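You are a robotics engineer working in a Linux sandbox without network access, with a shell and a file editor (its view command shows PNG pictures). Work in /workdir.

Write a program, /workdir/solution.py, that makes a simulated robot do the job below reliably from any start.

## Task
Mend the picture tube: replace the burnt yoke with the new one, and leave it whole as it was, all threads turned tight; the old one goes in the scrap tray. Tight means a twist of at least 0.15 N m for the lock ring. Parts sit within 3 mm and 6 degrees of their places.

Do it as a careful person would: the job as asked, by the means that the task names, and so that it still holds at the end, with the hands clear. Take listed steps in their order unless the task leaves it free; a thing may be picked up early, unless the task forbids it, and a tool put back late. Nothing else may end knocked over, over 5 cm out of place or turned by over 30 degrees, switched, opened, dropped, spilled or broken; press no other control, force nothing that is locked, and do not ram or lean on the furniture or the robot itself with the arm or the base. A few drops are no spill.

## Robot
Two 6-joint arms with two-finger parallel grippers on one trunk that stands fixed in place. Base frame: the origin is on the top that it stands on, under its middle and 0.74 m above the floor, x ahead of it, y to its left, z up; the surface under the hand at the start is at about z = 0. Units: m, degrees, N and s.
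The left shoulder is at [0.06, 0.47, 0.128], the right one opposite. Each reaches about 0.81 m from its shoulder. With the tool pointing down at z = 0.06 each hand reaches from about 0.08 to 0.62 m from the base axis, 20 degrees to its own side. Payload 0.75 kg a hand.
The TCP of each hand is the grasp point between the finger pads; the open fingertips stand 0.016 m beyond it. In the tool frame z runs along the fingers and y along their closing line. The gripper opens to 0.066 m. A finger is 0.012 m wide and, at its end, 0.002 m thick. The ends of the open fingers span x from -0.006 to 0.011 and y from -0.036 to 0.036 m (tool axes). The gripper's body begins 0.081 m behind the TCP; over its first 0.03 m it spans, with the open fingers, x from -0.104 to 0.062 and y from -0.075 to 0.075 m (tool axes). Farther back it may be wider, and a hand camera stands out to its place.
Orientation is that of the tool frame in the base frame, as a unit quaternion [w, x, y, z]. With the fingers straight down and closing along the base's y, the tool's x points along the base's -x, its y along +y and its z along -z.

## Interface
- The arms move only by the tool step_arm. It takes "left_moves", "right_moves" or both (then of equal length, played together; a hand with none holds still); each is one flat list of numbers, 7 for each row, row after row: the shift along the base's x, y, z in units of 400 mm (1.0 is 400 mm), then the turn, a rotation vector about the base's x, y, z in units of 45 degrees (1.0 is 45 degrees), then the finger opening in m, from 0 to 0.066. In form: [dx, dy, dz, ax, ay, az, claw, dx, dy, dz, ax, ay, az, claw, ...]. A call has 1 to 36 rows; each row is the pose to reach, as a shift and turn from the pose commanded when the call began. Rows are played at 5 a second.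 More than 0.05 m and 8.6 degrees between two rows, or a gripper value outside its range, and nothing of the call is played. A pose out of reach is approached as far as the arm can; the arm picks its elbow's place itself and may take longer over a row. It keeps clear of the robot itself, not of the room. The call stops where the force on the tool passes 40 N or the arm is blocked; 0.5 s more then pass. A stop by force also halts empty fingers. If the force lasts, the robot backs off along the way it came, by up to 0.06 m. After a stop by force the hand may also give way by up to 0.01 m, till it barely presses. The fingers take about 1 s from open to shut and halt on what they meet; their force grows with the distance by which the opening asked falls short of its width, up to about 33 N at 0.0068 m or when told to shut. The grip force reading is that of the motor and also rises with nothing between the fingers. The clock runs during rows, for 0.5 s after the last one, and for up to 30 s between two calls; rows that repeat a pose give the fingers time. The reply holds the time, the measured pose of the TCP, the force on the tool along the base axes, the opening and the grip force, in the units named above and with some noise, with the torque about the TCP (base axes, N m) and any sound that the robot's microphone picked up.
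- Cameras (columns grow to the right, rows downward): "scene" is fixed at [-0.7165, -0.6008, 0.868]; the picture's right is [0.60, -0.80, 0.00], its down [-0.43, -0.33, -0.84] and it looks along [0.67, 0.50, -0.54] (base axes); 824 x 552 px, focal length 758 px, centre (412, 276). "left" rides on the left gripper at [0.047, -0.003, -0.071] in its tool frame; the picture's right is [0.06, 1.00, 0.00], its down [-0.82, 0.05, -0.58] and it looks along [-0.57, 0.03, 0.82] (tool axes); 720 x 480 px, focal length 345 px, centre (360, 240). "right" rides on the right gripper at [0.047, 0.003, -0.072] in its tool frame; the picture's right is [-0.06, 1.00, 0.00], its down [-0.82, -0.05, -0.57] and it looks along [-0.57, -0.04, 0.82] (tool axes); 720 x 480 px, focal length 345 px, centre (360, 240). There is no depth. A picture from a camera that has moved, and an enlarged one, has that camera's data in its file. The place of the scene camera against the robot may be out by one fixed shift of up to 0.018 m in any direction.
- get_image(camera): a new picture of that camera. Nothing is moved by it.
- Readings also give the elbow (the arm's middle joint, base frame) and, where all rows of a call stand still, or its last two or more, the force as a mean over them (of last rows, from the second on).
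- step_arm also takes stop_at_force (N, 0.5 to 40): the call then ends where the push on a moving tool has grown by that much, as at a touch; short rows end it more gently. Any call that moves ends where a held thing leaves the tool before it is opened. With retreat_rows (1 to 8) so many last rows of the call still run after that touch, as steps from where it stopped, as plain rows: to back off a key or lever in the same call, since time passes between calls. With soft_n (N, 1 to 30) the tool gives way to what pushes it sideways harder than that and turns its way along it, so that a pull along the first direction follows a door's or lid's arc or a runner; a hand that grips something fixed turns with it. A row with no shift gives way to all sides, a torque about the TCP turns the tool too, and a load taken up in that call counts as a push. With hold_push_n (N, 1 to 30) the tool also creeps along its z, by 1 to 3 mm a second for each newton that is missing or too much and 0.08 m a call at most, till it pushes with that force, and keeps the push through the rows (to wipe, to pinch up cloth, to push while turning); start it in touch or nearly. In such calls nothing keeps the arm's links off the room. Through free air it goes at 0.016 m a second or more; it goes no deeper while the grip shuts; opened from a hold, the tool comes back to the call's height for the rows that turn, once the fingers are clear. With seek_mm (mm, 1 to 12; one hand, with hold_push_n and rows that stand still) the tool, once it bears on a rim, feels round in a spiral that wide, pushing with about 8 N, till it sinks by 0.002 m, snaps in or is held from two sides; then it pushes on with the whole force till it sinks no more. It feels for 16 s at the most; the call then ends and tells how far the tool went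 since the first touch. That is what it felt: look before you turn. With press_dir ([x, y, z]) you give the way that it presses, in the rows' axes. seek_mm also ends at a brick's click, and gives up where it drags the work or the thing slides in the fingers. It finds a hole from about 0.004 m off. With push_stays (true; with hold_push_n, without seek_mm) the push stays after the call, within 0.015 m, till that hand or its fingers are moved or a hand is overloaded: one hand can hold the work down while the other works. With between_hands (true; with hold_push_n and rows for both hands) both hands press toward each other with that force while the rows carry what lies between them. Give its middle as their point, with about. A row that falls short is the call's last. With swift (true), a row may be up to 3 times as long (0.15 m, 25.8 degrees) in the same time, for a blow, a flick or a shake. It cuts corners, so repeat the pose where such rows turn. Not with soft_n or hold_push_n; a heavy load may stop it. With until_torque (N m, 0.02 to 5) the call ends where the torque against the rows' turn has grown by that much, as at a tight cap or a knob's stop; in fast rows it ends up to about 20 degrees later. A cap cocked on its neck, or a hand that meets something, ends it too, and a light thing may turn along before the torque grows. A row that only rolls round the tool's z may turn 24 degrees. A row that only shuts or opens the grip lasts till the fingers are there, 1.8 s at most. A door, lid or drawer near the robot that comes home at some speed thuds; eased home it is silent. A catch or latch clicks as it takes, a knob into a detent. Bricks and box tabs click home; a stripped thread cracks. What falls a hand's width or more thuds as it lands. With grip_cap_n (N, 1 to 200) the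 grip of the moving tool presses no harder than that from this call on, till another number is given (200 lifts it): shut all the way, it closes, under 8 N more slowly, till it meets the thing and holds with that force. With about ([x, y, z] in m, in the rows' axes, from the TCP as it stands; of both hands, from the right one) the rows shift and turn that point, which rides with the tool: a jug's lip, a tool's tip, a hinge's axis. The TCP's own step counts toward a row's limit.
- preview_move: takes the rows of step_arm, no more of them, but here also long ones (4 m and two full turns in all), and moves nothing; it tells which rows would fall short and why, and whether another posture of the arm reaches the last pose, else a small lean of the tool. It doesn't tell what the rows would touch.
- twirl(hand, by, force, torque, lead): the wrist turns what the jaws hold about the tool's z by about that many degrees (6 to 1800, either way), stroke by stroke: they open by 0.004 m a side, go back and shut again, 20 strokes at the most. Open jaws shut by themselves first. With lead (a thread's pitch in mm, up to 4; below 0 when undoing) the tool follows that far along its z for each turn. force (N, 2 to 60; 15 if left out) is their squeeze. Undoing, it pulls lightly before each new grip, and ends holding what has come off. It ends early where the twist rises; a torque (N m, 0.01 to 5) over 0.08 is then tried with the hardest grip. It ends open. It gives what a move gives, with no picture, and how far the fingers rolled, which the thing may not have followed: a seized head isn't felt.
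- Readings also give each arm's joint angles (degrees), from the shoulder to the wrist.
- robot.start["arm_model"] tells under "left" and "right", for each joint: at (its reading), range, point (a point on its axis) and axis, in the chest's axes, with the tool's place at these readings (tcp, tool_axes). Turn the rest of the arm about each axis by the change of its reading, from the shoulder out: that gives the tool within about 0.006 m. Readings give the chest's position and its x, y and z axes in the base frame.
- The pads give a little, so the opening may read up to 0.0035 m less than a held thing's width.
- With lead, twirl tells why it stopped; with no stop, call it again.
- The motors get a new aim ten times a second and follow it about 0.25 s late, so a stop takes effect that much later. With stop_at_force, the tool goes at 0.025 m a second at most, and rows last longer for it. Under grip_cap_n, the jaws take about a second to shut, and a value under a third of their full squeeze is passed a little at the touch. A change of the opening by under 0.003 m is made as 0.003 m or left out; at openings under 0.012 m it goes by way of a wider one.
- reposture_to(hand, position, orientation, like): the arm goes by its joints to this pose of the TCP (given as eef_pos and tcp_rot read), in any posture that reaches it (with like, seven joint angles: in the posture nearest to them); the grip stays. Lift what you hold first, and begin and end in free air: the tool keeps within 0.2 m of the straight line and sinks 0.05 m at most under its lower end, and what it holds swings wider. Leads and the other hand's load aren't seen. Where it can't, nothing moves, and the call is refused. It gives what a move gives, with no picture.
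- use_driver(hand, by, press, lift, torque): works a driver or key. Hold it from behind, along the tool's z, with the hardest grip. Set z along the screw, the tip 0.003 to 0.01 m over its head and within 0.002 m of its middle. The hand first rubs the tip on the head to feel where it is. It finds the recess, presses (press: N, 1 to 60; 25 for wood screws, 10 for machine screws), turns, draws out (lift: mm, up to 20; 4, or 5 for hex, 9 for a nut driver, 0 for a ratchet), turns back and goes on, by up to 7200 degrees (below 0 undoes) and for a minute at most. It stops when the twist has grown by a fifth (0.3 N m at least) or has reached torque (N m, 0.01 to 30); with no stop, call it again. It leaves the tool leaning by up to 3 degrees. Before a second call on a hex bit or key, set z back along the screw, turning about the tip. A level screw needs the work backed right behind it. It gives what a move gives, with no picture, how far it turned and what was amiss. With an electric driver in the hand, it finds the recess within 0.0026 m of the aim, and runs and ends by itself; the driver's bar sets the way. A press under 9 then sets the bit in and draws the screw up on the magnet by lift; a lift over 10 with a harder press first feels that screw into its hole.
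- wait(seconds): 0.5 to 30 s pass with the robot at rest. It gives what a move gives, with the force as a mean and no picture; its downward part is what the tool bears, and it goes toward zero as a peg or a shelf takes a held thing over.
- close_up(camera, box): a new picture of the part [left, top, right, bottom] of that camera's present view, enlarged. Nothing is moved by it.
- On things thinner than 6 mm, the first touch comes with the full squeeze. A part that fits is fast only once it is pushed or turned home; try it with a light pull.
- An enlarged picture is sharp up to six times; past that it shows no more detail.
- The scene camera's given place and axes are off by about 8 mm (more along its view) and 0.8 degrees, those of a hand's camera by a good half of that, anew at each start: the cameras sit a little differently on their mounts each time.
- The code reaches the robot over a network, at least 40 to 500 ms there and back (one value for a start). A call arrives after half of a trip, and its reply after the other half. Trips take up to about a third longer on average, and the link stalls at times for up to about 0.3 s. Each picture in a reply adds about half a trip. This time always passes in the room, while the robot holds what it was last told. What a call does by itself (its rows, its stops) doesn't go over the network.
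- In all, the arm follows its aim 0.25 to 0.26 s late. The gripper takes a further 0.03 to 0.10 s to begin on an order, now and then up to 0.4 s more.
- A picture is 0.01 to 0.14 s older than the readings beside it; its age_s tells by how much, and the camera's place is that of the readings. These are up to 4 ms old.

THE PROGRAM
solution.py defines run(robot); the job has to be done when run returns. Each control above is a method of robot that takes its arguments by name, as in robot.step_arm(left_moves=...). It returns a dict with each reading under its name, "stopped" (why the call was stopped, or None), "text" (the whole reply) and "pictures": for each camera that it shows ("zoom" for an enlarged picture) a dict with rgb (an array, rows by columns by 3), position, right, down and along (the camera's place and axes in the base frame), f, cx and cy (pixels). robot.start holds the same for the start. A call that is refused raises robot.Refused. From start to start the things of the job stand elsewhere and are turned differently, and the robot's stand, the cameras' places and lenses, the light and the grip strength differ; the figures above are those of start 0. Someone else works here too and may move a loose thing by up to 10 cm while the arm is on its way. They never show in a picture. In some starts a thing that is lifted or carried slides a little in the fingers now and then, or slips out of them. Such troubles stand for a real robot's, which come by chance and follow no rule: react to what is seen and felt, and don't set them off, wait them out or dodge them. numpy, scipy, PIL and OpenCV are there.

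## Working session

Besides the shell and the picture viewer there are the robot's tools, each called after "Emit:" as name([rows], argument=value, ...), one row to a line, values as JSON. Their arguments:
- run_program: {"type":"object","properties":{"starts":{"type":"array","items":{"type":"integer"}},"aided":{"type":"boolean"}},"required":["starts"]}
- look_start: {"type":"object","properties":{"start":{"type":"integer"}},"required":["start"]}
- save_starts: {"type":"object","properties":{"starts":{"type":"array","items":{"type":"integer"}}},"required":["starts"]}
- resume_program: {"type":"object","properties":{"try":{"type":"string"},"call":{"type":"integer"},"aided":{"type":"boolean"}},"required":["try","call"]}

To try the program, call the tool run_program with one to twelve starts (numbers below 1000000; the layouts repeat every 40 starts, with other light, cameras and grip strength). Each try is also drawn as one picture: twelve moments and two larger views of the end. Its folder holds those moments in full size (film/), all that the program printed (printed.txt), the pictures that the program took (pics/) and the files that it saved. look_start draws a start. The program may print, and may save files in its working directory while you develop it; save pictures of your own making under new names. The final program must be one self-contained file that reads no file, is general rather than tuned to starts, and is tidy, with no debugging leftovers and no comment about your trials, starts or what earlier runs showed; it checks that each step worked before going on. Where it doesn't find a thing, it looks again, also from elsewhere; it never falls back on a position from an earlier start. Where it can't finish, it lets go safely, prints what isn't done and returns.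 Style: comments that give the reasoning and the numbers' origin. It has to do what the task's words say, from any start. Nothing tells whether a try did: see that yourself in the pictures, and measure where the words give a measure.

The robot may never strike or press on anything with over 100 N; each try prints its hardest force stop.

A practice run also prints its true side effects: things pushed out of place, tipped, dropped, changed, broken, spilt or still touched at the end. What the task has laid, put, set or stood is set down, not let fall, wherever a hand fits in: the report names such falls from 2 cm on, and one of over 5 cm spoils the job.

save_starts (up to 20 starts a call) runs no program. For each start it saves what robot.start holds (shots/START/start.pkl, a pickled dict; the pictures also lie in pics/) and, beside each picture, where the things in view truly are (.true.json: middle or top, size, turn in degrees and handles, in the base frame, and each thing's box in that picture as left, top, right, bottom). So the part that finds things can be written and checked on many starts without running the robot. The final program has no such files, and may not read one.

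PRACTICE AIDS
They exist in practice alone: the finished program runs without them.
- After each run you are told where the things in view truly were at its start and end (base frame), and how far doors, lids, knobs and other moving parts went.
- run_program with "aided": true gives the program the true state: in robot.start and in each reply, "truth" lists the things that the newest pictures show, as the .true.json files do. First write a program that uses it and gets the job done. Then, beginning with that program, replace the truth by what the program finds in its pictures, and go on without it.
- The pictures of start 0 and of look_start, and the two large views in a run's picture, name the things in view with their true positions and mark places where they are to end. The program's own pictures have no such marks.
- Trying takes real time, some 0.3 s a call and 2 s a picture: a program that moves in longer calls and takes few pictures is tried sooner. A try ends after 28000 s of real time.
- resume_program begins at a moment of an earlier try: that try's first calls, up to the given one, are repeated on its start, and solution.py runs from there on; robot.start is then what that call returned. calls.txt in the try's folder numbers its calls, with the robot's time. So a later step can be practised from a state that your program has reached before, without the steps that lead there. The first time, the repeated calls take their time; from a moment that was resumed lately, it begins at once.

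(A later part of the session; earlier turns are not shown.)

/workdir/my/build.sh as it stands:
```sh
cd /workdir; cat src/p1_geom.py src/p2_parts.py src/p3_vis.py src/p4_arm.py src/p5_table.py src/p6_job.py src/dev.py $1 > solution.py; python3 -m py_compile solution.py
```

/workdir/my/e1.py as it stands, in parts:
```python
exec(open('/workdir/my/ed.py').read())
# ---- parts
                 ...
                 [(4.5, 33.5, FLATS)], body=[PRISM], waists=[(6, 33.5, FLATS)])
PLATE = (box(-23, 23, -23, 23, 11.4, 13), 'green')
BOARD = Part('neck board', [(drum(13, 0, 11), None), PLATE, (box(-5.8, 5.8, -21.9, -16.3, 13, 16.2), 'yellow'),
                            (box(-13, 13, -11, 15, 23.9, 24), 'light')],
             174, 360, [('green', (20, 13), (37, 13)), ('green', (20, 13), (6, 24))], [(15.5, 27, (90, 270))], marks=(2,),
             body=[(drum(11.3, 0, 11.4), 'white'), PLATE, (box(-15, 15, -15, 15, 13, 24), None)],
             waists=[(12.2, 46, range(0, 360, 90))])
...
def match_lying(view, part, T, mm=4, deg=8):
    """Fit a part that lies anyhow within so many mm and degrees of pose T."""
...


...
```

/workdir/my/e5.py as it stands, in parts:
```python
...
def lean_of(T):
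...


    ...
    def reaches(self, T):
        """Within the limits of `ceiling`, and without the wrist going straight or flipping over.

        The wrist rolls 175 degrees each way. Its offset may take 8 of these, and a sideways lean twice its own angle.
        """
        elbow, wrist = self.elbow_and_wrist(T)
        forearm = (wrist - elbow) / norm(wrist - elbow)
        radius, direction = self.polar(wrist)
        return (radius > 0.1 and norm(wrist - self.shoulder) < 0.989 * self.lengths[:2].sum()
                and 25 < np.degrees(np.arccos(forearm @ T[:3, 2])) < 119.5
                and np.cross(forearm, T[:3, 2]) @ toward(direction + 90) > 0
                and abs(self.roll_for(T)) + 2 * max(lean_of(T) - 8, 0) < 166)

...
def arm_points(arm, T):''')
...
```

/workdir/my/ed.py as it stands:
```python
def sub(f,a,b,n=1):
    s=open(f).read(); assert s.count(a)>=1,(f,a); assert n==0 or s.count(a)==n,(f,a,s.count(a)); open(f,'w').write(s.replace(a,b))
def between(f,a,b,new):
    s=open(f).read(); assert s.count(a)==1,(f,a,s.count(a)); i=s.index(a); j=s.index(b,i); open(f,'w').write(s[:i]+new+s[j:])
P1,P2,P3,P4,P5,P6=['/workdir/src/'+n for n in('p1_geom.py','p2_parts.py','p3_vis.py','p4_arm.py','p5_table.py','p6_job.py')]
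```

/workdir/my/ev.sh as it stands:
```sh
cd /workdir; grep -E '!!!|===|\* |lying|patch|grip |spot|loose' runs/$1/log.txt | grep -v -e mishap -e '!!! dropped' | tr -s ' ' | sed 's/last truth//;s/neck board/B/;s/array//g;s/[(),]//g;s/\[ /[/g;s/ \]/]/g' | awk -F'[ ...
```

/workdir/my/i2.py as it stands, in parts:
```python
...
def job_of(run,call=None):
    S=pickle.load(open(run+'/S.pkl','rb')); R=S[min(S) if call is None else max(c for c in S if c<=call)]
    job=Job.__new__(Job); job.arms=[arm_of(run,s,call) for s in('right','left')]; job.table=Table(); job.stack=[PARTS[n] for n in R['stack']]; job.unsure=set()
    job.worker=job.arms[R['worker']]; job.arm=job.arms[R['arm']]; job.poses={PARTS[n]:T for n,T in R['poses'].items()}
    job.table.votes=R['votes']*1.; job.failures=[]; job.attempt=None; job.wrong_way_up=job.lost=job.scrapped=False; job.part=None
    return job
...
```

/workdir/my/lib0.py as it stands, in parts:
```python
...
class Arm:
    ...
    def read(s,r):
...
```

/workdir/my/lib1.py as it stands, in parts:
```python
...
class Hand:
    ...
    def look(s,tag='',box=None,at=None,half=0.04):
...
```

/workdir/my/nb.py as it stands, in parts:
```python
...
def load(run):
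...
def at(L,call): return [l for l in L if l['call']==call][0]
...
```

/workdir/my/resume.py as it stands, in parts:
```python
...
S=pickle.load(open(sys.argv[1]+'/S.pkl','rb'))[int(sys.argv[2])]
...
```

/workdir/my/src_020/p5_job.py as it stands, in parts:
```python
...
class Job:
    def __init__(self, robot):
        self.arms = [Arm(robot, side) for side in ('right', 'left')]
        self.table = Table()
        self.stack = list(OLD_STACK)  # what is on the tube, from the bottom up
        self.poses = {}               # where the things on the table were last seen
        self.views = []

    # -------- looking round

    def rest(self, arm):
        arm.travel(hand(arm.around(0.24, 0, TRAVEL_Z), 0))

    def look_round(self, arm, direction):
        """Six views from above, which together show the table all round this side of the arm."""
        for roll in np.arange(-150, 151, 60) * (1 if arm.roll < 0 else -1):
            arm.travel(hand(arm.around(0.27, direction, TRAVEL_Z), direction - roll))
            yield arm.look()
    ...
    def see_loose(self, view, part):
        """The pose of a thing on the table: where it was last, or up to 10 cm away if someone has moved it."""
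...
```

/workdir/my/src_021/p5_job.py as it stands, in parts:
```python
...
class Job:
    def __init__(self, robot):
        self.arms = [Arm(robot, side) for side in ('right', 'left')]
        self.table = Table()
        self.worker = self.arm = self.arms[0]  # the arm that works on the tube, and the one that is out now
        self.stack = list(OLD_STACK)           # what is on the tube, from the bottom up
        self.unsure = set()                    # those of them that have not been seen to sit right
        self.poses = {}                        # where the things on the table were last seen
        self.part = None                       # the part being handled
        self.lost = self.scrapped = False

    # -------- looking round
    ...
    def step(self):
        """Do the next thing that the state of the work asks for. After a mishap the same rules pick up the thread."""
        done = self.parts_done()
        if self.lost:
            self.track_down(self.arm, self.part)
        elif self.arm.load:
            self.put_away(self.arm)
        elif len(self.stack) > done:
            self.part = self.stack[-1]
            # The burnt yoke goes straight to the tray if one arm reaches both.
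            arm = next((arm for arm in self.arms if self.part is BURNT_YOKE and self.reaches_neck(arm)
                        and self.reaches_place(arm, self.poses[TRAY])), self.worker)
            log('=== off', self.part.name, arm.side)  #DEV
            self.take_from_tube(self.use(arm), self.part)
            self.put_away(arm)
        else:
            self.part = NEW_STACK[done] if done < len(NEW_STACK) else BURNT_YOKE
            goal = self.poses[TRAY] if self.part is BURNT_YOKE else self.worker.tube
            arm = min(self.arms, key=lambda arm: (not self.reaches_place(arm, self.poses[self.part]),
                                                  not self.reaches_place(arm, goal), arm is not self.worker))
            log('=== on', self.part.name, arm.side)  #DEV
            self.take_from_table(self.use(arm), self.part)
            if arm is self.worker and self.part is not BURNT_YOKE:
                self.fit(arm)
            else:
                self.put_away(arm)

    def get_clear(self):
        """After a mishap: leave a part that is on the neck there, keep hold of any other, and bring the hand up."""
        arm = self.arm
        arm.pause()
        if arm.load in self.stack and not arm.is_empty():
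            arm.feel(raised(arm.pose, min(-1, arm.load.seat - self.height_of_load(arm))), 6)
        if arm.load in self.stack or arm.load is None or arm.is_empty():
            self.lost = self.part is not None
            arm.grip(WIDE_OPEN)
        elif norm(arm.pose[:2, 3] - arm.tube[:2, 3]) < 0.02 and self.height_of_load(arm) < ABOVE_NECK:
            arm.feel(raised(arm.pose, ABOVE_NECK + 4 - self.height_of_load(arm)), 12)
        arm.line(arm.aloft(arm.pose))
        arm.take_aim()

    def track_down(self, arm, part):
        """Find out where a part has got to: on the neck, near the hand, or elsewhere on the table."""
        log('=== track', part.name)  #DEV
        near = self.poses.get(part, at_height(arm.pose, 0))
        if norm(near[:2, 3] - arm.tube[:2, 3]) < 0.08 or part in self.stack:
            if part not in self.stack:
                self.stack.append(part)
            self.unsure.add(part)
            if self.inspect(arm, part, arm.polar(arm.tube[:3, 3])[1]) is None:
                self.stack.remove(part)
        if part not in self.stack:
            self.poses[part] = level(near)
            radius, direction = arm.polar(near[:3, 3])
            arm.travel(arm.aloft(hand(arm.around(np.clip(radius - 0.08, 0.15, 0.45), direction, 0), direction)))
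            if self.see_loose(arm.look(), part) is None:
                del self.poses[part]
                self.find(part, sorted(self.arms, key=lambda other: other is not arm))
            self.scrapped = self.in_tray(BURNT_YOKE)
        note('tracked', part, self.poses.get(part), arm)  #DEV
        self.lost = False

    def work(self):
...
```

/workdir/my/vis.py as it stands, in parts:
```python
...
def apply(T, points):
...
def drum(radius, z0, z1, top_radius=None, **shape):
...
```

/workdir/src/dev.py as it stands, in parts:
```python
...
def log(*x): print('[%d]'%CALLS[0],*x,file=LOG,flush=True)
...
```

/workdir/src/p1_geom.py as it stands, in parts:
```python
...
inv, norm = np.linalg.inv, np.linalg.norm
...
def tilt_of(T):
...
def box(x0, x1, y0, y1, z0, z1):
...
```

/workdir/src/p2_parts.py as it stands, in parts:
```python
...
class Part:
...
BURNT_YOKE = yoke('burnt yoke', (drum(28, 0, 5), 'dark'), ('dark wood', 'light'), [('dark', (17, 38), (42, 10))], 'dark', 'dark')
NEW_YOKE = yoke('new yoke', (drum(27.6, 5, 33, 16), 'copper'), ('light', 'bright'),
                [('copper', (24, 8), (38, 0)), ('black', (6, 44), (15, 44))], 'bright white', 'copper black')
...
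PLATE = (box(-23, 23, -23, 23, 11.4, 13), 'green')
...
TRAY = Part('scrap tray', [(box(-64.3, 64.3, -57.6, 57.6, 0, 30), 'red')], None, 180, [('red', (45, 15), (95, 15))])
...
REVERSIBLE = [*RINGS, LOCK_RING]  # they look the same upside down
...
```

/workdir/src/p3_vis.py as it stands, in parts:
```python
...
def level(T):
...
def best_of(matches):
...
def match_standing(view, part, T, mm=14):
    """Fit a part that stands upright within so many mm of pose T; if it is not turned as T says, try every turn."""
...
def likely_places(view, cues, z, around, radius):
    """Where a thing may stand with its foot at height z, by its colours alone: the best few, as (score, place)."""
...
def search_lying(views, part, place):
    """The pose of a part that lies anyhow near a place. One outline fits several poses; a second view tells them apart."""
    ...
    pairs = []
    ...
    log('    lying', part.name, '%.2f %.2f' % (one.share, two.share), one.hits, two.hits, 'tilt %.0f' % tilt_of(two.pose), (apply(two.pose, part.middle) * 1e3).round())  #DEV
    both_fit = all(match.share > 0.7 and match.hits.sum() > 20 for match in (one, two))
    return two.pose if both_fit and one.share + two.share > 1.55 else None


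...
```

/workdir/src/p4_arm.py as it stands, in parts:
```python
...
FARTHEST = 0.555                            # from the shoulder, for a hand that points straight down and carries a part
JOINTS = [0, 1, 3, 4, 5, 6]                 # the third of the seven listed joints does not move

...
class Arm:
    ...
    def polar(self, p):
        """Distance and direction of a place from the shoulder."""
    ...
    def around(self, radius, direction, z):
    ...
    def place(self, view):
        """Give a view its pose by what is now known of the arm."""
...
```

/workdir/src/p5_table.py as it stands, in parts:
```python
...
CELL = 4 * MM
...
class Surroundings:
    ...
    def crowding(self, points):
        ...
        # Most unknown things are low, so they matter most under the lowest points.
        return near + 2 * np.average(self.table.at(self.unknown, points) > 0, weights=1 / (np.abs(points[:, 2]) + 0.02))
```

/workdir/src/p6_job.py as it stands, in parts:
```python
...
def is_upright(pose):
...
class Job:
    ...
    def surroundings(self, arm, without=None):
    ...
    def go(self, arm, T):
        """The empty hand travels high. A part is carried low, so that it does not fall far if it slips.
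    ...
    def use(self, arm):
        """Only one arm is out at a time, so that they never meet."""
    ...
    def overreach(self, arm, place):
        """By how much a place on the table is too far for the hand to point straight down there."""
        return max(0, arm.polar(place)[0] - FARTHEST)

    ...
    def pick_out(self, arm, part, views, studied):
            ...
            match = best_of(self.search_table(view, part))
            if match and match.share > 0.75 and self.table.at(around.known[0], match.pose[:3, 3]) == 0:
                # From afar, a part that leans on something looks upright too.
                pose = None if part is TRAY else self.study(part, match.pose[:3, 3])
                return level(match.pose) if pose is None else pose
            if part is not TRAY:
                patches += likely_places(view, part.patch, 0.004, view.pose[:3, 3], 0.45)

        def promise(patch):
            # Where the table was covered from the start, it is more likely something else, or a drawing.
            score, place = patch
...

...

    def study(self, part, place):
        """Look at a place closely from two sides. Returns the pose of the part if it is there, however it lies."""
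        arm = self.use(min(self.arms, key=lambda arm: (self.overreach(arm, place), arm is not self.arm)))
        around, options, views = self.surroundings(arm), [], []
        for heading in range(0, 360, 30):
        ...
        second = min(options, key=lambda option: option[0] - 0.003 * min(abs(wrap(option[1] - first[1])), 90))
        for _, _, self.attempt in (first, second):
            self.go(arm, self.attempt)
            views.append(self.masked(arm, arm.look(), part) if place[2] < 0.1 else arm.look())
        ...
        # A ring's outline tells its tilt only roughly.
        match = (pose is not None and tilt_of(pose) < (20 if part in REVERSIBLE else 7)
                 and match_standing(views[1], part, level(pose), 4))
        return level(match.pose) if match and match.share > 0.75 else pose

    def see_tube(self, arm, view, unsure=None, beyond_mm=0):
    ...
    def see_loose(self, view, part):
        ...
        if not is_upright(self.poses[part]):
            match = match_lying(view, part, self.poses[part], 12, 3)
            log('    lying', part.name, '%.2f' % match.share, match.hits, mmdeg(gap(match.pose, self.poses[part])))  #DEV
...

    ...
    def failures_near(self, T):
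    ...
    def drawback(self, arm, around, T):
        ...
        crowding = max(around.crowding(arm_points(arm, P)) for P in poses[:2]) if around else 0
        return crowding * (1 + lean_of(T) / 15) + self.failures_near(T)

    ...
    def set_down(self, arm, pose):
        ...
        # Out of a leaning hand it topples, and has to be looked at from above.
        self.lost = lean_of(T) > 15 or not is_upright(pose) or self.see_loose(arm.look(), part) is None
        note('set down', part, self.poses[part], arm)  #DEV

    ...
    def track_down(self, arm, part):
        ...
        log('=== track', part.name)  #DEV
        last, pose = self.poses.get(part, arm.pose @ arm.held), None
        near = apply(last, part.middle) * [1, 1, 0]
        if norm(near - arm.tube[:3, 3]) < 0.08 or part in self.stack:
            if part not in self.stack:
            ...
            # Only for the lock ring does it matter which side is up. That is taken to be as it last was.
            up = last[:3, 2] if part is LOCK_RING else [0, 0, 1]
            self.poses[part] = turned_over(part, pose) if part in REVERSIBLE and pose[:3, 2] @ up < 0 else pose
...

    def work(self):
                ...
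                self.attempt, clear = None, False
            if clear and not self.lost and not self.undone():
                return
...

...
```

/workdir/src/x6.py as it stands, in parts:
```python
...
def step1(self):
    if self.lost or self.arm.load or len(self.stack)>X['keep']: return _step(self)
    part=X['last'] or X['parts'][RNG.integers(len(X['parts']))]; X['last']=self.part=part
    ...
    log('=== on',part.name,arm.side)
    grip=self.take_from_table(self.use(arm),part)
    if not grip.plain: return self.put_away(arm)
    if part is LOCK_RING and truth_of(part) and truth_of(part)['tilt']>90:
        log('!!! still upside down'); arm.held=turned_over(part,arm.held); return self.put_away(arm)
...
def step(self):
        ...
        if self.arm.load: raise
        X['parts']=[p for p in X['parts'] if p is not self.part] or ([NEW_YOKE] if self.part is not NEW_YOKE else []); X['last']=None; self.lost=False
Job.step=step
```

```bash
cd /workdir; echo ==== 22; bash my/ev.sh 026_start22 100 | grep -v -e loose -e '=== on' -e spot | head -70;  echo ==== 36; bash my/ev.sh 026_start36 190 | grep -v -e loose -e '=== on' -e spot | head -90
```

```text
==== 22
[107] * gripped B [136.3 179.3 -0.2] 59.9 w 26.9 |  [0.13 0.181] 0.0 60.0 0
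[108] !!! RECOVERED B
[111] !!! DROP B dist 120 foot 182
[117] === track B
[124] lying B 0.61 0.59 [0 14 8] [0 25 16] tilt 134 [154. 66. 19.]
[145] patch 0.87 0.87 [87. 217. 4.]
[153] lying B 0.92 0.89 [0 67 51] [0 68 46] tilt 178 [87. 217. 13.]
[153] * tracked B [87.3 217. 25.] 44.2 T178 w 65.7 |  [0.081 0.218] 0.0 53.0 180
[153] grip B cost 3.89 w 40 heading -37 LEAN 45 tilt 178
[156] lying B 0.72 [0 48 30] [-1. 0.9 -0.9 -1.1 -1.2 0.]
[159] lying B 0.56 [0 59 8] [-0.2 -0.4 -0.1 -0.1 -0.4 0.3]
[160] * gripped B [86.1 217.5 24.1] 94.3 T180 w 44.7 |  [0.081 0.218] 0.0 53.0 180
[174] * set down B [185.8 186.5 20.2] 59.3 T79 w 65.7 |  [0.2 0.176] 0.0 60.0 0
[174] === track B
[182] lying B 0.62 0.53 [0 55 20] [0 41 21] tilt 179 [206. 175. 12.]
[191] lying B 0.90 0.97 [0 60 0] [0 68 0] tilt 1 [206. 175. 11.]
[191] * tracked B [205.4 175.1 -0.7] 59.3 T1 w 65.7 |  [0.2 0.176] 0.0 60.0 0
[191] grip B cost 1.52 w 40 heading -31 LEAN 0 tilt 1
[194] lying B 0.93 [0 77 0] [0.5 -0.6 0.2 0.1 -0.1 0.1]
[197] lying B 1.00 [0 103 0] [0.2 -0. 0.3 -0.3 -0.5 0.2]
[198] * gripped B [206.1 174.4 -0.2] 59.6 w 44.7 |  [0.2 0.176] 0.0 60.0 0
[214] * set down B [136.6 178.6 -0.3] -44.9 w 65.7 |  [0.131 0.18] 0.0 -45.0 0
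[214] grip B cost 0.03 w 22 heading -135
[221] * gripped B [136.7 178.5 0.] -45.0 w 26.9 |  [0.131 0.18] 0.0 -45.0 0
[222] !!! RECOVERED B
[223] !!! DROP B dist 110 foot 189
[229] === track B
[236] lying B 0.72 0.90 [0 34 0] [0 54 0] tilt 1 [127. 123. 12.]
[236] * tracked B [126.2 123.2 0.6] 41.3 w 65.7 |  [0.121 0.125] 0.0 41.0 0
[236] grip B cost 1.58 w 22 heading 131
[243] * gripped B [126.4 123.6 -0.3] 41.4 w 26.9 |  [0.121 0.125] 0.0 42.0 0
[244] !!! RECOVERED B
[245] !!! DROP B dist 99 foot 309
[251] === track B
[258] lying B 0.61 0.16 [0 18 20] [0 2 5] tilt 150 [173. 57. 19.]
[279] patch 0.87 0.87 [159. 367. 4.]
[286] lying B 0.82 0.93 [0 24 49] [0 57 54] tilt 179 [161. 369. 15.]
[286] * tracked B [161.5 369.4 27.2] -74.8 T179 w 65.7 |  [0.153 0.37] 0.0 25.0 180
[286] grip B cost 5.46 w 40 heading 26 LEAN -42 tilt 179
[290] lying B 0.87 [0 64 54] [-0. 0.4 -1.9 1.9 -0.9 -1.4]
[292] !!! the left arm did not get through
[298] === track B
[305] lying B 0.90 0.94 [0 32 47] [0 55 56] tilt 179 [160. 369. 13.]
[305] * tracked B [160.5 369.2 25.3] 137.9 T179 w 65.7 |  [0.153 0.37] 0.0 25.0 180
[305] grip B cost 6.46 w 40 heading 26 LEAN -42 tilt 179
[309] lying B 0.87 [0 65 53] [1.1 0.8 0. 0.8 -0.9 -0.8]
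[311] !!! the left arm did not get through
[317] === track B
[324] lying B 0.87 0.95 [0 30 48] [0 56 55] tilt 179 [160. 369. 13.]
[324] * tracked B [160.5 369.1 25.3] 81.6 T179 w 65.7 |  [0.153 0.37] 0.0 25.0 180
[324] grip B cost 7.45 w 40 heading 25 LEAN -42 tilt 179
[328] lying B 0.86 [0 66 53] [0.9 0.3 -0.3 0.4 -1. -0.7]
[329] !!! the left arm did not get through
[335] === track B
[342] lying B 0.88 0.95 [0 34 46] [0 57 55] tilt 179 [160. 369. 13.]
[342] * tracked B [160.4 369.3 25.2] 102.4 T179 w 65.7 |  [0.153 0.37] 0.0 25.0 180
[342] grip B cost 8.46 w 40 heading 26 LEAN -42 tilt 179
[346] lying B 0.86 [0 65 52] [1.2 0.3 -0.3 0.5 -0.9 -0.8]
[348] !!! the left arm did not get through
[354] === track B
[361] lying B 0.90 0.94 [0 33 49] [0 57 54] tilt 179 [161. 369. 13.]
[361] * tracked B [160.7 369.3 25.2] 114.3 T179 w 65.7 |  [0.153 0.37] 0.0 25.0 180
[361] grip B cost 8.47 w 40 heading -65 LEAN -12 tilt 179
[365] lying B 0.79 [0 90 29] [-0.6 -0.9 -0.7 1.6 0.7 0.2]
[368] lying B 0.84 [0 136 37] [0.3 -0.2 -0.2 -0.5 -0.2 -0.1]
[369] * gripped B [160.4 368.2 24.2] 47.0 T178 w 44.7 |  [0.153 0.371] 0.0 26.0 180
[384] * set down B [57.2 221. 26.3] -60.4 T110 w 65.7 |  [0.021 0.205] 0.0 -60.0 180
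[384] === track B
[391] lying B 0.89 0.91 [0 70 46] [0 81 47] tilt 180 [27. 204. 12.]
[391] * tracked B [26.7 204.3 24.3] -58.8 T180 w 65.7 |  [0.021 0.205] 0.0 -60.0 180
==== 36
[192] * set down blue ring [196.9 252.1 -0.2] 166.3 w 65.9 |  [0.186 0.256] 0.0 166.0 0
[192] grip blue ring cost 0.03 w 32 heading -14
[199] * gripped blue ring [196.8 251.7 -0.2] 166.2 w 35.9 |  [0.186 0.257] 0.0 167.0 0
[200] !!! RECOVERED blue ring
[201] !!! DROP blue ring dist 115 foot 158
[207] === track blue ring
[214] lying blue ring 0.89 0.88 [49] [53] tilt 0 [158. 131. 4.]
[214] * tracked blue ring [157.9 131.1 0.1] 108.9 w 65.9 |  [0.15 0.134] 0.0 110.0 0
[214] grip blue ring cost 2.49 w 31 heading 79 LEAN -12 tilt 0
[224] * gripped blue ring [158.4 131.1 -0.1] 109.0 w 35.9 |  [0.149 0.133] 0.0 110.0 0
[240] * set down blue ring [195.4 251. -0.1] -90.1 w 65.9 |  [0.185 0.255] 0.0 -90.0 0
[240] grip blue ring cost 0.18 w 32 heading 90
[247] * gripped blue ring [195.4 251.4 -0.2] -90.4 w 35.9 |  [0.186 0.255] 0.0 -90.0 0
[248] !!! RECOVERED blue ring
[252] !!! DROP blue ring dist 83 foot 204
[258] === track blue ring
[265] lying blue ring 0.33 0.18 [20] [11] tilt 89 [120. 103. 19.]
[275] lying blue ring 0.87 0.88 [52] [53] tilt 0 [39. 168. 4.]
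[275] * tracked blue ring [39.1 167.8 -0.2] 143.9 w 65.9 |  [0.031 0.169] 0.0 145.0 0
[275] grip blue ring cost 0.03 w 32 heading -36
[283] * gripped blue ring [40. 167.3 -0.2] 144.3 w 35.9 |  [0.032 0.169] 0.0 145.0 0
[284] !!! RECOVERED blue ring
[299] * set down blue ring [196.5 251.5 -0.3] 165.1 w 65.9 |  [0.186 0.255] 0.0 165.0 0
[299] grip lock ring cost 0.01 w 28.5 heading -77
[306] * gripped lock ring [236.3 171.5 0.3] 28.7 w 33.9 |  [0.227 0.176] 0.0 29.0 0
[307] !!! RECOVERED lock ring
[310] !!! DROP lock ring dist 104 foot 205
[316] === track lock ring
[323] lying lock ring 0.57 0.32 [0 7 47] [0 10 26] tilt 76 [173. 103. 19.]
[333] lying lock ring 0.70 0.56 [0 13 59] [0 9 41] tilt 72 [151. 226. 19.]
[333] * tracked lock ring [182.5 189.5 -0.] -3.0 w 65.9 |  [0.173 0.193] 0.0 -95.0 180
[333] !!! turned by truth
[333] grip lock ring cost 5.95 w 27.5 heading -138 LEAN 35 tilt 180
[337] lying lock ring 0.94 [0 58 39] [-0.4 0. -0.2 0.1 -0.6 -0.3]
[340] lying lock ring 0.73 [0 31 52] [0.1 0.2 -0.5 0.2 0.1 -0.3]
[344] * gripped lock ring [182.3 189.7 11.3] -115.0 T179 w 33.9 |  [0.172 0.194] 0.0 -96.0 180
[358] * set down lock ring [53.7 225.2 19.7] -150.8 T103 w 65.9 |  [0.046 0.225] -0.006 -104.0 90
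[358] === track lock ring
[366] lying lock ring 0.93 0.80 [0 43 45] [0 53 40] tilt 90 [56. 224. 17.]
[366] * tracked lock ring [50.6 225.9 17.1] -106.6 T90 w 65.9 |  [0.046 0.225] -0.006 -104.0 90
[366] grip lock ring cost 2.04 w 27.5 heading -15 LEAN -25 tilt 90
[369] lying lock ring 0.89 [0 43 45] [-0.6 -0.3 -0.7 -0.2 -0.3 0.1]
[372] lying lock ring 0.96 [0 41 60] [0.5 -0.3 1.6 -0.4 -1.7 -0.1]
[375] * gripped lock ring [50.6 225.3 18.] -106.7 T88 w 33.9 |  [0.046 0.225] -0.006 -104.0 90
[389] * set down lock ring [50.5 141.8 7.8] -151.2 T20 w 65.9 |  [0.042 0.145] 0.0 -101.0 0
[389] === track lock ring
[396] lying lock ring 0.85 0.94 [0 45 38] [0 54 35] tilt 5 [51. 143. 7.]
[396] * tracked lock ring [51.2 143.5 1.] 137.2 w 65.9 |  [0.042 0.145] 0.0 -101.0 0
[396] grip lock ring cost 0.19 w 28.5 heading 62
[404] * gripped lock ring [50.3 143.2 0.6] 138.5 w 33.9 |  [0.042 0.146] 0.0 -101.0 0
[405] !!! RECOVERED lock ring
[406] !!! DROP lock ring dist 107 foot 198
[412] === track lock ring
[419] lying lock ring 0.87 0.33 [0 33 38] [0 6 0] tilt 45 [116. 67. 16.]
[430] lying lock ring 0.92 0.95 [0 51 38] [0 55 38] tilt 1 [84. 166. 7.]
[430] * tracked lock ring [84. 165.8 1.3] 85.1 w 65.9 |  [0.076 0.168] 0.0 -124.0 0
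[430] grip lock ring cost 0.04 w 28.5 heading -170
[438] * gripped lock ring [84.3 165.9 0.5] 84.3 w 33.9 |  [0.076 0.168] 0.0 -124.0 0
[439] !!! RECOVERED lock ring
[440] !!! DROP lock ring dist 100 foot 325
[446] === track lock ring
[459] lying lock ring 0.56 0.40 [0 30 31] [0 22 20] tilt 31 [132. -5. 174.]
[466] lying lock ring 0.84 0.48 [0 32 38] [0 11 0] tilt 47 [131. 63. 16.]
[480] lying lock ring 0.93 0.96 [0 53 38] [0 56 39] tilt 0 [59. 221. 7.]
[480] * tracked lock ring [59.1 220.5 1.2] 151.8 w 65.9 |  [0.05 0.222] 0.0 -117.0 0
[480] grip lock ring cost 0.00 w 28.5 heading -103
[486] * gripped lock ring [58.8 220.7 0.4] 151.3 w 33.9 |  [0.05 0.222] 0.0 -117.0 0
[487] !!! RECOVERED lock ring
[488] !!! DROP lock ring dist 81 foot 323
[494] === track lock ring
[508] lying lock ring 0.66 0.44 [0 37 28] [0 20 27] tilt 42 [128. -6. 174.]
[522] lying lock ring 0.73 0.20 [0 28 41] [0 6 0] tilt 71 [-243. 445. 18.]
[522] * tracked lock ring [-260.8 391.1 -0.1] -0.3 w 65.9 |  [0.165 0.192] 0.0 84.0 0
[522] grip lock ring cost 0.06 w 28.5 heading -165
[525] grip lock ring cost 0.19 w 28.5 heading -151
[527] !!! the left arm was stopped stopped in row 16 left hand: the force on the tool passed its limit at 46 N the readings are from after t
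[533] === track lock ring
[540] !!! the left arm was stopped stopped in row 12 left hand: the arm was blocked hand on something outside; the commanded pose is now the
[546] === track lock ring
[552] lying lock ring 0.43 0.31 [0 6 21] [0 13 7] tilt 86 [322. 736. 17.]
[573] patch 0.66 0.66 [510. 782. 4.]
[580] lying lock ring 0.81 0.00 [0 22 21] [0 0 0] tilt 86 [521. 808. 21.]
[580] patch 0.63 0.63 [-127. 673. 4.]
[582] !!! the left arm was stopped stopped in row 13 left hand: the force on the tool passed its limit at 46 N the readings are from after t
[588] === track lock ring
[594] lying lock ring 0.25 0.38 [0 6 10] [0 20 4] tilt 90 [390. 739. 17.]
```

```bash
cd /workdir; cat > my/l1.py <<'E'
import pickle,sys,numpy as np
for r in sys.argv[1:]:
    L=pickle.load(open(r+'/L.pkl','rb')); last={}
    for l in L:
        for t in l['truth'] or []:
            if 'centre' not in t or any(k in t['name'] for k in('ring','yoke','board')): continue
            c=np.array(t['centre']); n=t['name']
            if n in last and np.linalg.norm(c-last[n][0])>.0025: print(r[5:],n,'calls',last[n][1],l['call'],last[n][0],c,'tool',l['tool'][:3,3].round(3))
            last[n]=(c,l['call'])
E
python3 my/l1.py runs/026*; bash my/ev.sh 026_start3 404 | grep -v loose | head -50
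```

```text
026_start11 scrap tray calls 300 316 [0.09  0.23  0.015] [0.087 0.23  0.015] tool [ 0.17  -0.101  0.228]
026_start3 leaflet calls 402 406 [ 0.419 -0.2    0.133] [ 0.451 -0.206  0.133] tool [ 0.329 -0.231  0.07 ]
026_start3 leaflet calls 406 409 [ 0.451 -0.206  0.133] [ 0.462 -0.205  0.133] tool [ 0.317 -0.216  0.02 ]
026_start4 leaflet calls 318 321 [ 0.438 -0.148  0.133] [ 0.454 -0.13   0.133] tool [ 0.248 -0.277  0.021]
[412] * gripped B [311.6 -209.1 -0.] -56.7 w 44.9 |  [0.301 -0.198] 0.0 -55.0 0
[413] spot ['256 -288 c0.41' '252 -316 c0.62' '248 -348 c0.39' '49 -118 c1.51' '269 -268 c0.68' '236 -384 c0.17']
[427] * set down B [236.1 -384.1 -1.5] -75.0 T1 w 65.9 |  [0.233 -0.376] 0.0 -74.0 0
[427] === track B
[434] lying B 0.68 0.71 [0 53 29] [0 52 29] tilt 169 [240. -386. 14.]
[444] lying B 0.70 0.71 [0 52 32] [0 53 29] tilt 169 [240. -385. 15.]
[444] * tracked B [237.8 -385.7 0.2] -74.9 w 65.9 |  [0.233 -0.376] 0.0 -74.0 0
[444] === on B right
[444] grip B cost 0.24 w 22 heading 15
[452] * gripped B [237.3 -385.3 -1.6] -75.0 w 26.9 |  [0.233 -0.375] 0.0 -74.0 0
[453] !!! RECOVERED B
[455] spot ['256 -288 c0.09']
[456] !!! DROP B dist 100 foot 200
[462] === track B
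[469] lying B 0.92 0.88 [0 59 51] [0 40 52] tilt 179 [225. -231. 13.]
[469] * tracked B [224.8 -230.8 24.6] -10.4 T179 w 65.9 |  [0.215 -0.22] 0.0 -55.0 180
[469] === on B right
[469] grip B cost 8.74 w 40 heading -56 LEAN -12 tilt 179
[472] lying B 0.81 [0 79 34] [-1.5 0.8 -0.8 0. -1.9 0.2]
[475] lying B 0.89 [0 111 41] [0. -1. 0.3 1.8 0.8 0.1]
[479] * gripped B [223.3 -230.9 24.2] -129.1 T178 w 44.9 |  [0.215 -0.219] 0.0 -54.0 180
[480] spot ['256 -299 c0.86' '252 -327 c0.79' '241 -341 c0.98' '43 -125 c1.99' '269 -278 c1.36' '239 -394 c0.80' '61 -282 c1.32' '42 -178 c1
[495] * set down B [252.1 -326.3 24.9] 179.5 T109 w 65.9 |  [0.247 -0.289] 0.0 90.0 180
[495] === track B
[503] lying B 0.89 0.85 [0 60 47] [0 60 39] tilt 178 [256. -300. 13.]
[503] * tracked B [256. -299.7 24.7] -50.9 T178 w 65.9 |  [0.247 -0.289] 0.0 90.0 180
[503] === on B right
[503] grip B cost 4.44 w 40 heading 89 LEAN 45 tilt 178
[507] lying B 0.75 [0 47 34] [-3.7 1.2 -1.6 2. -0.1 0.2]
[510] lying B 0.57 [0 47 14] [-0.2 0.7 0.1 0.2 -0.1 -0.1]
[514] * gripped B [252.1 -297.8 23.1] 124.6 T179 w 44.9 |  [0.246 -0.289] 0.0 89.0 180
[515] spot ['245 -285 c4.09' '241 -313 c3.78' '238 -342 c3.78' '53 -125 c5.24' '262 -268 c4.49' '244 -392 c1.69' '46 -270 c3.73' '43 -179 c4
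[529] * set down B [356.5 -569. 19.7] -135.0 T79 w 65.9 |  [0.373 -0.579] 0.0 137.0 0
[529] === track B
[535] lying B 0.67 0.78 [0 53 23] [0 52 38] tilt 174 [372. -589. 15.]
[544] lying B 0.69 0.68 [0 52 31] [0 44 34] tilt 169 [374. -589. 15.]
[544] * tracked B [374. -588.2 0.1] 135.6 w 65.9 |  [0.373 -0.579] 0.0 137.0 0
[544] === on B right
[544] grip B cost 0.18 w 22 heading 46
[553] * gripped B [374.2 -587.4 -1.5] 135.7 w 26.9 |  [0.373 -0.579] 0.0 137.0 0
[554] !!! RECOVERED B
[555] !!! DROP B dist 136 foot 198
[561] === track B
[569] lying B 0.54 0.64 [0 44 16] [0 50 22] tilt 179 [255. -284. 12.]
[578] lying B 1.00 0.95 [0 60 0] [0 57 0] tilt 8 [255. -283. 12.]
[578] * tracked B [255.9 -284.4 0.1] -131.8 T8 w 65.9 |  [0.247 -0.273] 0.0 -130.0 0
[578] === on B right
[578] grip B cost 1.71 w 40 heading 138 LEAN -0 tilt 8
[581] lying B 0.92 [0 55 0] [-0.1 -0.4 -1.1 0.5 0.6 -0.]
[584] lying B 0.92 [0 73 0] [-1.3 0.6 0.9 1.3 3.7 -0.3]
```

```bash
cd /workdir; cat > my/l2.py <<'E'
exec(open('/workdir/my/i2.py').read().split("if __name__")[0])
import re
for r in sorted(glob.glob('runs/026*')):
    L=pickle.load(open(r+'/L.pkl','rb')); job=None
    calls=[int(m) for m in re.findall(r'\[(\d+)\] +\* gripped',open(r+'/log.txt').read())]
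    for c in calls:
        l=[l for l in L if l['call']<=c][-1]; T=l['tool']
        if T[2,3]>.08: continue
        job=job_of(r,c); arm=job.arms[l['side']=='left']; a=job.surroundings(arm); P=arm_points(arm,T)
        depth=cv2.distanceTransform((a.unknown>0).astype(np.uint8),cv2.DIST_L2,5)*CELL
        d=job.table.at(depth,P); over=d>0; w=1/(np.abs(P[:,2])+.02)
        pen=np.minimum(3*d,.27)-P[:,2]
        if over.any() and pen[over].max()>-.03: print(r[9:],c,'lean %.0f'%lean_of(T),(T[:3,3]*1e3).round(),'frac %.2f'%np.average(over,weights=w),'pen %.0f'%(1e3*pen[over].max()),'n',(pen[over]>0).sum(),'worst pt',(P[over][pen[over].argmax()]*1e3).round())
E
python3 my/l2.py
```

```text
start1 80 lean 0 [  44. -125.   48.] frac 0.08 pen -24 n 0 worst pt [ -78. -119.  129.]
start1 103 lean 0 [  43. -142.   48.] frac 0.05 pen 30 n 1 worst pt [ -95. -174.  129.]
start22 514 lean 10 [236. 424.  22.] frac 0.05 pen 16 n 1 worst pt [384. 387.  80.]
start3 115 lean 0 [ 255. -285.   31.] frac 0.03 pen -14 n 0 worst pt [ 352. -276.  112.]
start3 412 lean 25 [ 317. -216.   20.] frac 0.37 pen 227 n 28 worst pt [ 417. -321.   43.]
start3 452 lean 0 [ 240. -384.   31.] frac 0.10 pen 55 n 3 worst pt [ 363. -377.  113.]
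start3 479 lean 11 [ 234. -245.   21.] frac 0.06 pen 76 n 3 worst pt [ 370. -314.   80.]
start3 514 lean 47 [ 251. -319.   19.] frac 0.06 pen 9 n 2 worst pt [ 323. -370.   39.]
start3 587 lean 1 [ 252. -282.   21.] frac 0.03 pen -17 n 0 worst pt [ 350. -268.  101.]
start4 107 lean 0 [ 225. -255.   32.] frac 0.04 pen -25 n 0 worst pt [ 309. -251.   87.]
start4 323 lean 45 [ 248. -277.   21.] frac 0.06 pen -10 n 0 worst pt [ 300. -281.   22.]
start4 378 lean 0 [ 225. -254.   32.] frac 0.04 pen -25 n 0 worst pt [ 308. -251.   88.]
start6 230 lean 11 [  80. -203.   19.] frac 0.02 pen -3 n 0 worst pt [ -63. -256.   75.]
start6 368 lean 35 [ 291. -398.   20.] frac 0.03 pen -12 n 0 worst pt [ 378. -369.  156.]
start7 271 lean 2 [ 205. -244.   19.] frac 0.02 pen -24 n 0 worst pt [ 342. -271.  104.]
start7 535 lean 42 [   1. -335.   14.] frac 0.21 pen 174 n 14 worst pt [-110. -217.   -6.]
start8 480 lean 0 [ 233. -273.   19.] frac 0.03 pen -16 n 0 worst pt [ 359. -242.  100.]
start8 505 lean 0 [ 279. -310.   29.] frac 0.06 pen 22 n 1 worst pt [ 381. -243.  110.]
start8 592 lean 13 [ 501. -616.   17.] frac 0.09 pen 32 n 1 worst pt [ 615. -569.  123.]
```

```bash
cd /workdir; cat > my/e9.py <<'E'
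exec(open('/workdir/my/ed.py').read())
# models
sub(P2,'''PLATE = (box(-23, 23, -23, 23, 11.4, 13), 'green')
BOARD = Part('neck board', [(drum(13, 0, 11), None), PLATE, (box(-5.8, 5.8, -21.9, -16.3, 13, 16.2), 'yellow'),
                            (box(-13, 13, -11, 15, 23.9, 24), 'light')],
''','''PLATE = (box(-23, 23, -23, 23, 11.4, 13), 'green')
HEAT_SINK_TOP = (box(-13, 13, -11, 15, 23.9, 24), 'light')
BOARD = Part('neck board', [(drum(13, 0, 11), None), PLATE, (box(-5.8, 5.8, -21.9, -16.3, 13, 16.2), 'yellow'), HEAT_SINK_TOP],
''')
sub(P2,"(box(-15, 15, -15, 15, 13, 24), None)],","(box(-15, 15, -15, 15, 13, 23.8), None), HEAT_SINK_TOP],")
sub(P3,'''    both_fit = all(match.share > 0.7 and match.hits.sum() > 20 for match in (one, two))
    return two.pose if both_fit and one.share + two.share > 1.55 else None
''','''    # A yoke's solids are much alike in tone, so fewer of their outlines show.
    least = 0.55 if part in (BURNT_YOKE, NEW_YOKE) else 0.7
    both_fit = min(one.share, two.share) > least and one.share + two.share > 2 * least + 0.15
    return two.pose if both_fit and one.hits.sum() + two.hits.sum() > 65 else None
''')
# reach
sub(P4,"JOINTS = [0,","BACKMOST = -0.11                            # the hand goes no farther back: that part of the room has not been looked at\nJOINTS = [0,")
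sub(P4,"        return (radius > 0.1 and norm(","        return (radius > 0.1 and T[0, 3] > BACKMOST and norm(")
sub(P6,"return max(0, arm.polar(place)[0] - FARTHEST)","return max(0, arm.polar(place)[0] - FARTHEST, BACKMOST - place[0])")
sub(P6,'''            if match and match.share > 0.75 and self.table.at(around.known[0], match.pose[:3, 3]) == 0:
                # From afar, a part that leans on something looks upright too.
                pose = None if part is TRAY else self.study(part, match.pose[:3, 3])
                return level(match.pose) if pose is None else pose
            if part is not TRAY:
                patches += likely_places(view, part.patch, 0.004, view.pose[:3, 3], 0.45)
''','''            if match and match.share > 0.75 and self.table.at(around.known[0], match.pose[:3, 3]) == 0:
                # From afar, a part that leans on something looks upright too, and a mug's rim like the lock ring.
                pose = level(match.pose) if part is TRAY else self.study(part, match.pose[:3, 3])
                if pose is not None:
                    return pose
            if part is not TRAY:
                patches += [(score, place) for score, place in likely_places(view, part.patch, 0.004, view.pose[:3, 3], 0.45)
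                            if self.arm_for(place)]
''')
sub(P6,'''    # -------- looking round
''','''    def arm_for(self, place):
        """The arm that is best placed to go there, or None if even a leaning hand falls short."""
        arm = min(self.arms, key=lambda arm: (self.overreach(arm, place), arm is not self.arm))
        return arm if self.overreach(arm, place) < 0.06 else None

    # -------- looking round
''')
sub(P6,'''        arm = self.use(min(self.arms, key=lambda arm: (self.overreach(arm, place), arm is not self.arm)))
        around, options, views''','''        arm = self.arm_for(place)
        if arm is None:
            return None
        around, options, views''')
sub(P6,'''        for _, _, self.attempt in (first, second):
            self.go(arm''','''        self.use(arm)
        for _, _, self.attempt in (first, second):
            self.go(arm''')
sub(P6,'''        match = (pose is not None and tilt_of(pose) < (20 if part in REVERSIBLE else 7)
                 and match_standing(views[1], part, level(pose), 4))
        return level(match.pose) if match and match.share > 0.75 else pose
''','''        if pose is None or tilt_of(pose) > (20 if part in REVERSIBLE else 7):
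            return pose
        match = best_of(filter(None, (match_standing(view, part, level(pose), 4) for view in views)))
        return level(match.pose) if match and match.share > 0.75 else pose
''')
sub(P6,"match = match_lying(view, part, self.poses[part], 12, 3)","match = best_of(match_lying(view, part, self.poses[part], mm, 3) for mm in (0, 12))")
sub(P6,"return crowding * (1 + lean_of(T) / 15) + self.failures_near(T)","return crowding * (1 + lean_of(T) / 15) + 2 * self.failures_near(T)")
sub(P5,"return near + 2 * np.average(","return near + 3.5 * np.average(")
# the lost part's last pose
sub(P6,"        self.lost = self.scrapped = False\n","        self.lost = None                       # its last known pose, while it has to be looked for\n        self.scrapped = False\n")
sub(P6,"        self.lost = lean_of(T) > 15 or not is_upright(pose) or self.see_loose(arm.look(), part) is None\n",
"        if lean_of(T) > 15 or not is_upright(pose) or self.see_loose(arm.look(), part) is None:\n            self.lost = self.poses[part]\n")
sub(P6,"        if self.lost:\n","        if self.lost is not None:\n")
sub(P6,"            self.lost = self.part is not None\n","            if self.lost is None and self.part is not None:\n                self.lost = self.poses.get(self.part, arm.pose @ arm.held)\n")
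sub(P6,'''        last, pose = self.poses.get(part, arm.pose @ arm.held), None
        near = apply(last, part.middle) * [1, 1, 0]
''','''        near, pose = apply(self.lost, part.middle) * [1, 1, 0], None
''')
sub(P6,"up = last[:3, 2] if","up = self.lost[:3, 2] if")
sub(P6,"        self.lost = False\n","        self.lost = None\n")
sub(P6,"if clear and not self.lost and not","if clear and self.lost is None and not")
sub('/workdir/src/x6.py',"if self.lost or self.arm.load","if self.lost is not None or self.arm.load")
sub('/workdir/src/x6.py',"self.lost=False","self.lost=None")
sub('/workdir/my/i2.py',"job.wrong_way_up=job.lost=job.scrapped=False;","job.wrong_way_up=job.scrapped=False; job.lost=None;")
E
python3 my/e9.py; bash my/build.sh src/x6.py; cat my/resume.py; for r in 026_start3 026_start0 026_start1 026_start11; do python3 -c "
import pickle;S=pickle.load(open('runs/$r/S.pkl','rb'));print([(c,S[c]['lost']) for c in sorted(S)][:14])"; done; sed -n 115,126p runs/026_start3/calls.txt | cut -c1-150
```

```text
import sys,pickle,zlib,base64,os
os.system('bash /workdir/my/build.sh '+' '.join(sys.argv[3:]))
S=pickle.load(open(sys.argv[1]+'/S.pkl','rb'))[int(sys.argv[2])]
open('/workdir/solution.py','a').write("import zlib,base64\nRESUME=pickle.loads(zlib.decompress(base64.b64decode(%r)))\n"%base64.b64encode(zlib.compress(pickle.dumps(S))))
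[(72, False), (108, False), (118, False), (139, False), (142, False), (171, False), (174, False), (194, False), (198, False), (218, False), (221, False), (253, False), (256, False), (285, False)]
[(73, False), (85, False), (130, False), (154, np.True_), (444, np.True_), (453, True), (468, True)]
[(70, False), (83, False), (95, False), (109, False), (400, True), (409, True), (424, True)]
[(73, False), (102, False), (175, False), (203, False), (234, False), (262, False), (293, False), (308, False)]
115 244.9 s step_arm
116 247.0 s step_arm
117 248.1 s reposture_to
118 251.8 s step_arm
119 253.5 s wait
120 254.7 s step_arm
121 256.0 s step_arm
122 257.4 s step_arm
123 261.0 s step_arm
124 262.1 s reposture_to
125 269.9 s step_arm
126 270.1 s get_image
```

```bash
cd /workdir; python3 my/i2.py runs/026_start{0,3,5,6,7,8,22} | cut -c1-220; python3 my/k6.py | cut -c1-130
```

```text
026_start0 5.3s neck  c0.00 | lock  c0.08 | blue  c0.00 | green c0.00 | red r c0.00 | burnt c0.00 | new 1 0.00 | red 1 0.00 | gre 1 0.00 | blu 1 0.00 | loc 1 0.08 | nec 1 0.00 | bur 1 0.00 | tray 0.00
026_start3 5.6s neck  c0.11 | lock  c0.05 | blue  c0.05 | green c0.00 | red r c0.09 | burnt c0.00 | new 1 0.03 | red 1 0.09 | gre 1 0.00 | blu 1 0.05 | loc 1 0.05 | nec 1 0.17 | bur 1 0.00 | tray 0.00
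026_start5 5.7s neck  c0.08 | lock  c0.05 | blue  c0.00 | green c0.00 | red r c0.03 | burnt c0.00 | new 1 0.01 | red 1 0.03 | gre 1 0.00 | blu 1 0.00 | loc 1 0.05 | nec 1 0.08 | bur 1 0.00 | tray 0.00
026_start6 5.6s neck  c0.17 | lock  c0.00 | blue  c0.11 | green c0.00 | red r c0.03 | burnt c0.00 | new 1 0.00 | red 1 0.03 | gre 1 0.00 | blu 1 0.11 | loc 1 0.03 | nec 1 0.19 | bur 1 0.00 | tray 0.00
026_start7 5.8s neck  c0.17 | lock  c0.05 | blue  c0.00 | green c0.00 | red r c0.14 | burnt c0.08 | new 1 0.00 | red 1 0.17 | gre 1 0.00 | blu 1 0.00 | loc 1 0.05 | nec 1 0.19 | bur 1 0.11 | tray 0.00
026_start8 5.4s neck  c0.03 | lock  c0.08 | blue  c0.00 | green c0.00 | red r c0.11 | burnt c0.00 | new 1 0.00 | red 1 0.11 | gre 1 0.00 | blu 1 0.00 | loc 1 0.08 | nec 1 0.03 | bur 1 0.00 | tray 0.00
026_start22 4.7s neck  c0.00 | lock  c0.00 | blue  c0.00 | green c0.00 | red r c0.03 | burnt c0.00 | new 1 0.05 | red 1 0.03 | gre 1 0.00 | blu 1 0.00 | loc 1 0.00 | nec 1 0.00
024_start3 neck board (0.25, -0.28) 180
        grip neck board cost 6.39 w 40 heading 20 LEAN 12 tilt 180  put tilt 143 lean -25 at [ 241. -318.   28.] 1.9s
        grip neck board cost 3.93 w 40 heading -15 LEAN 45 tilt 180  put tilt 80 lean -55 at [  33. -261.   21.] 2.3s
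        grip neck board cost 1.58 w 40 heading -15 LEAN -12 tilt 46  put tilt 1 lean 35 at [ 252. -292.    0.] 0.4s
        grip neck board cost 0.22 w 22 heading 90  plain
024_start3 new yoke (0.25, -0.28) 99
        grip new yoke cost 2.79 w 37 heading 130 LEAN -0 tilt 99  put tilt 57 lean -42 at [ 232. -342.   23.] 2.1s
        grip new yoke cost 1.96 w 37 heading 90 LEAN 45 tilt 99  put tilt 12 lean -42 at [  39. -264.    6.] 2.0s
        grip new yoke cost 0.04 w 38 heading 30  plain
024_start2 neck board (0.25, -0.28) 180
        grip neck board cost 6.73 w 40 heading 20 LEAN 12 tilt 180  put tilt 126 lean -42 at [ 290. -604.   26.] 0.5s
        grip neck board cost 3.52 w 40 heading -0 LEAN -42 tilt 180  put tilt 80 lean 58 at [ 313. -611.   21.] 1.7s
        grip neck board cost 1.60 w 40 heading 15 LEAN -0 tilt 46  put tilt 1 lean 45 at [ 292. -588.    0.] 1.5s
        grip neck board cost 0.02 w 22 heading -60  plain
024_start2 new yoke (0.25, -0.28) 99
        grip new yoke cost 3.56 w 37 heading 130 LEAN -0 tilt 99  put tilt 44 lean -55 at [ 295. -604.   19.] 0.6s
        grip new yoke cost 0.00 w 38 heading -30  plain
024_start7 neck board (0.03, -0.25) 180
        grip neck board cost 5.83 w 40 heading -160 LEAN 25 tilt 180  put tilt 100 lean -55 at [ 296. -600.   25.] 0.6s
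        grip neck board cost 3.52 w 40 heading -0 LEAN -42 tilt 180  put tilt 80 lean 58 at [ 309. -593.   21.] 0.9s
        grip neck board cost 1.58 w 40 heading -75 LEAN 0 tilt 46  put tilt 1 lean 45 at [ 240. -276.    0.] 0.5s
        grip neck board cost 0.19 w 22 heading 90  plain
024_start7 new yoke (0.03, -0.25) 99
        grip new yoke cost 2.63 w 37 heading 130 LEAN 12 tilt 99  put tilt 32 lean -55 at [ 296. -600.   15.] 0.4s
        grip new yoke cost 0.00 w 38 heading -30  plain
024_start9 neck board (0.33, -0.3) 180
        grip neck board cost 7.16 w 40 heading 20 LEAN 12 tilt 180  put tilt 126 lean -42 at [ 245. -356.   26.] 1.0s
        grip neck board cost 3.60 w 40 heading -60 LEAN -42 tilt 180  put tilt 80 lean 58 at [ 377. -601.   21.] 2.0s
        grip neck board cost 1.58 w 40 heading -75 LEAN 0 tilt 46  put tilt 1 lean 45 at [ 232. -324.    0.] 0.3s
        grip neck board cost 0.09 w 22 heading 60  plain
024_start9 new yoke (0.33, -0.3) 99
        grip new yoke cost 4.16 w 37 heading 130 LEAN -0 tilt 99  put tilt 44 lean -55 at [ 299. -604.   19.] 1.2s
        grip new yoke cost 0.01 w 38 heading -15  plain
024_start22 neck board (0.2, 0.25) 180
        grip neck board cost 3.55 w 40 heading -160 LEAN -42 tilt 180  put tilt 80 lean 58 at [211. 263.  21.] 0.4s
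        grip neck board cost 1.55 w 40 heading -105 LEAN -12 tilt 46  put tilt 1 lean 35 at [152. 212.   0.] 0.3s
        grip neck board cost 0.01 w 22 heading -60  plain
024_start22 new yoke (0.2, 0.25) 99
        grip new yoke cost 2.19 w 37 heading -50 LEAN -25 tilt 99  put tilt 16 lean 58 at [210. 258.   8.] 0.3s
        grip new yoke cost 0.01 w 38 heading -75  plain
```

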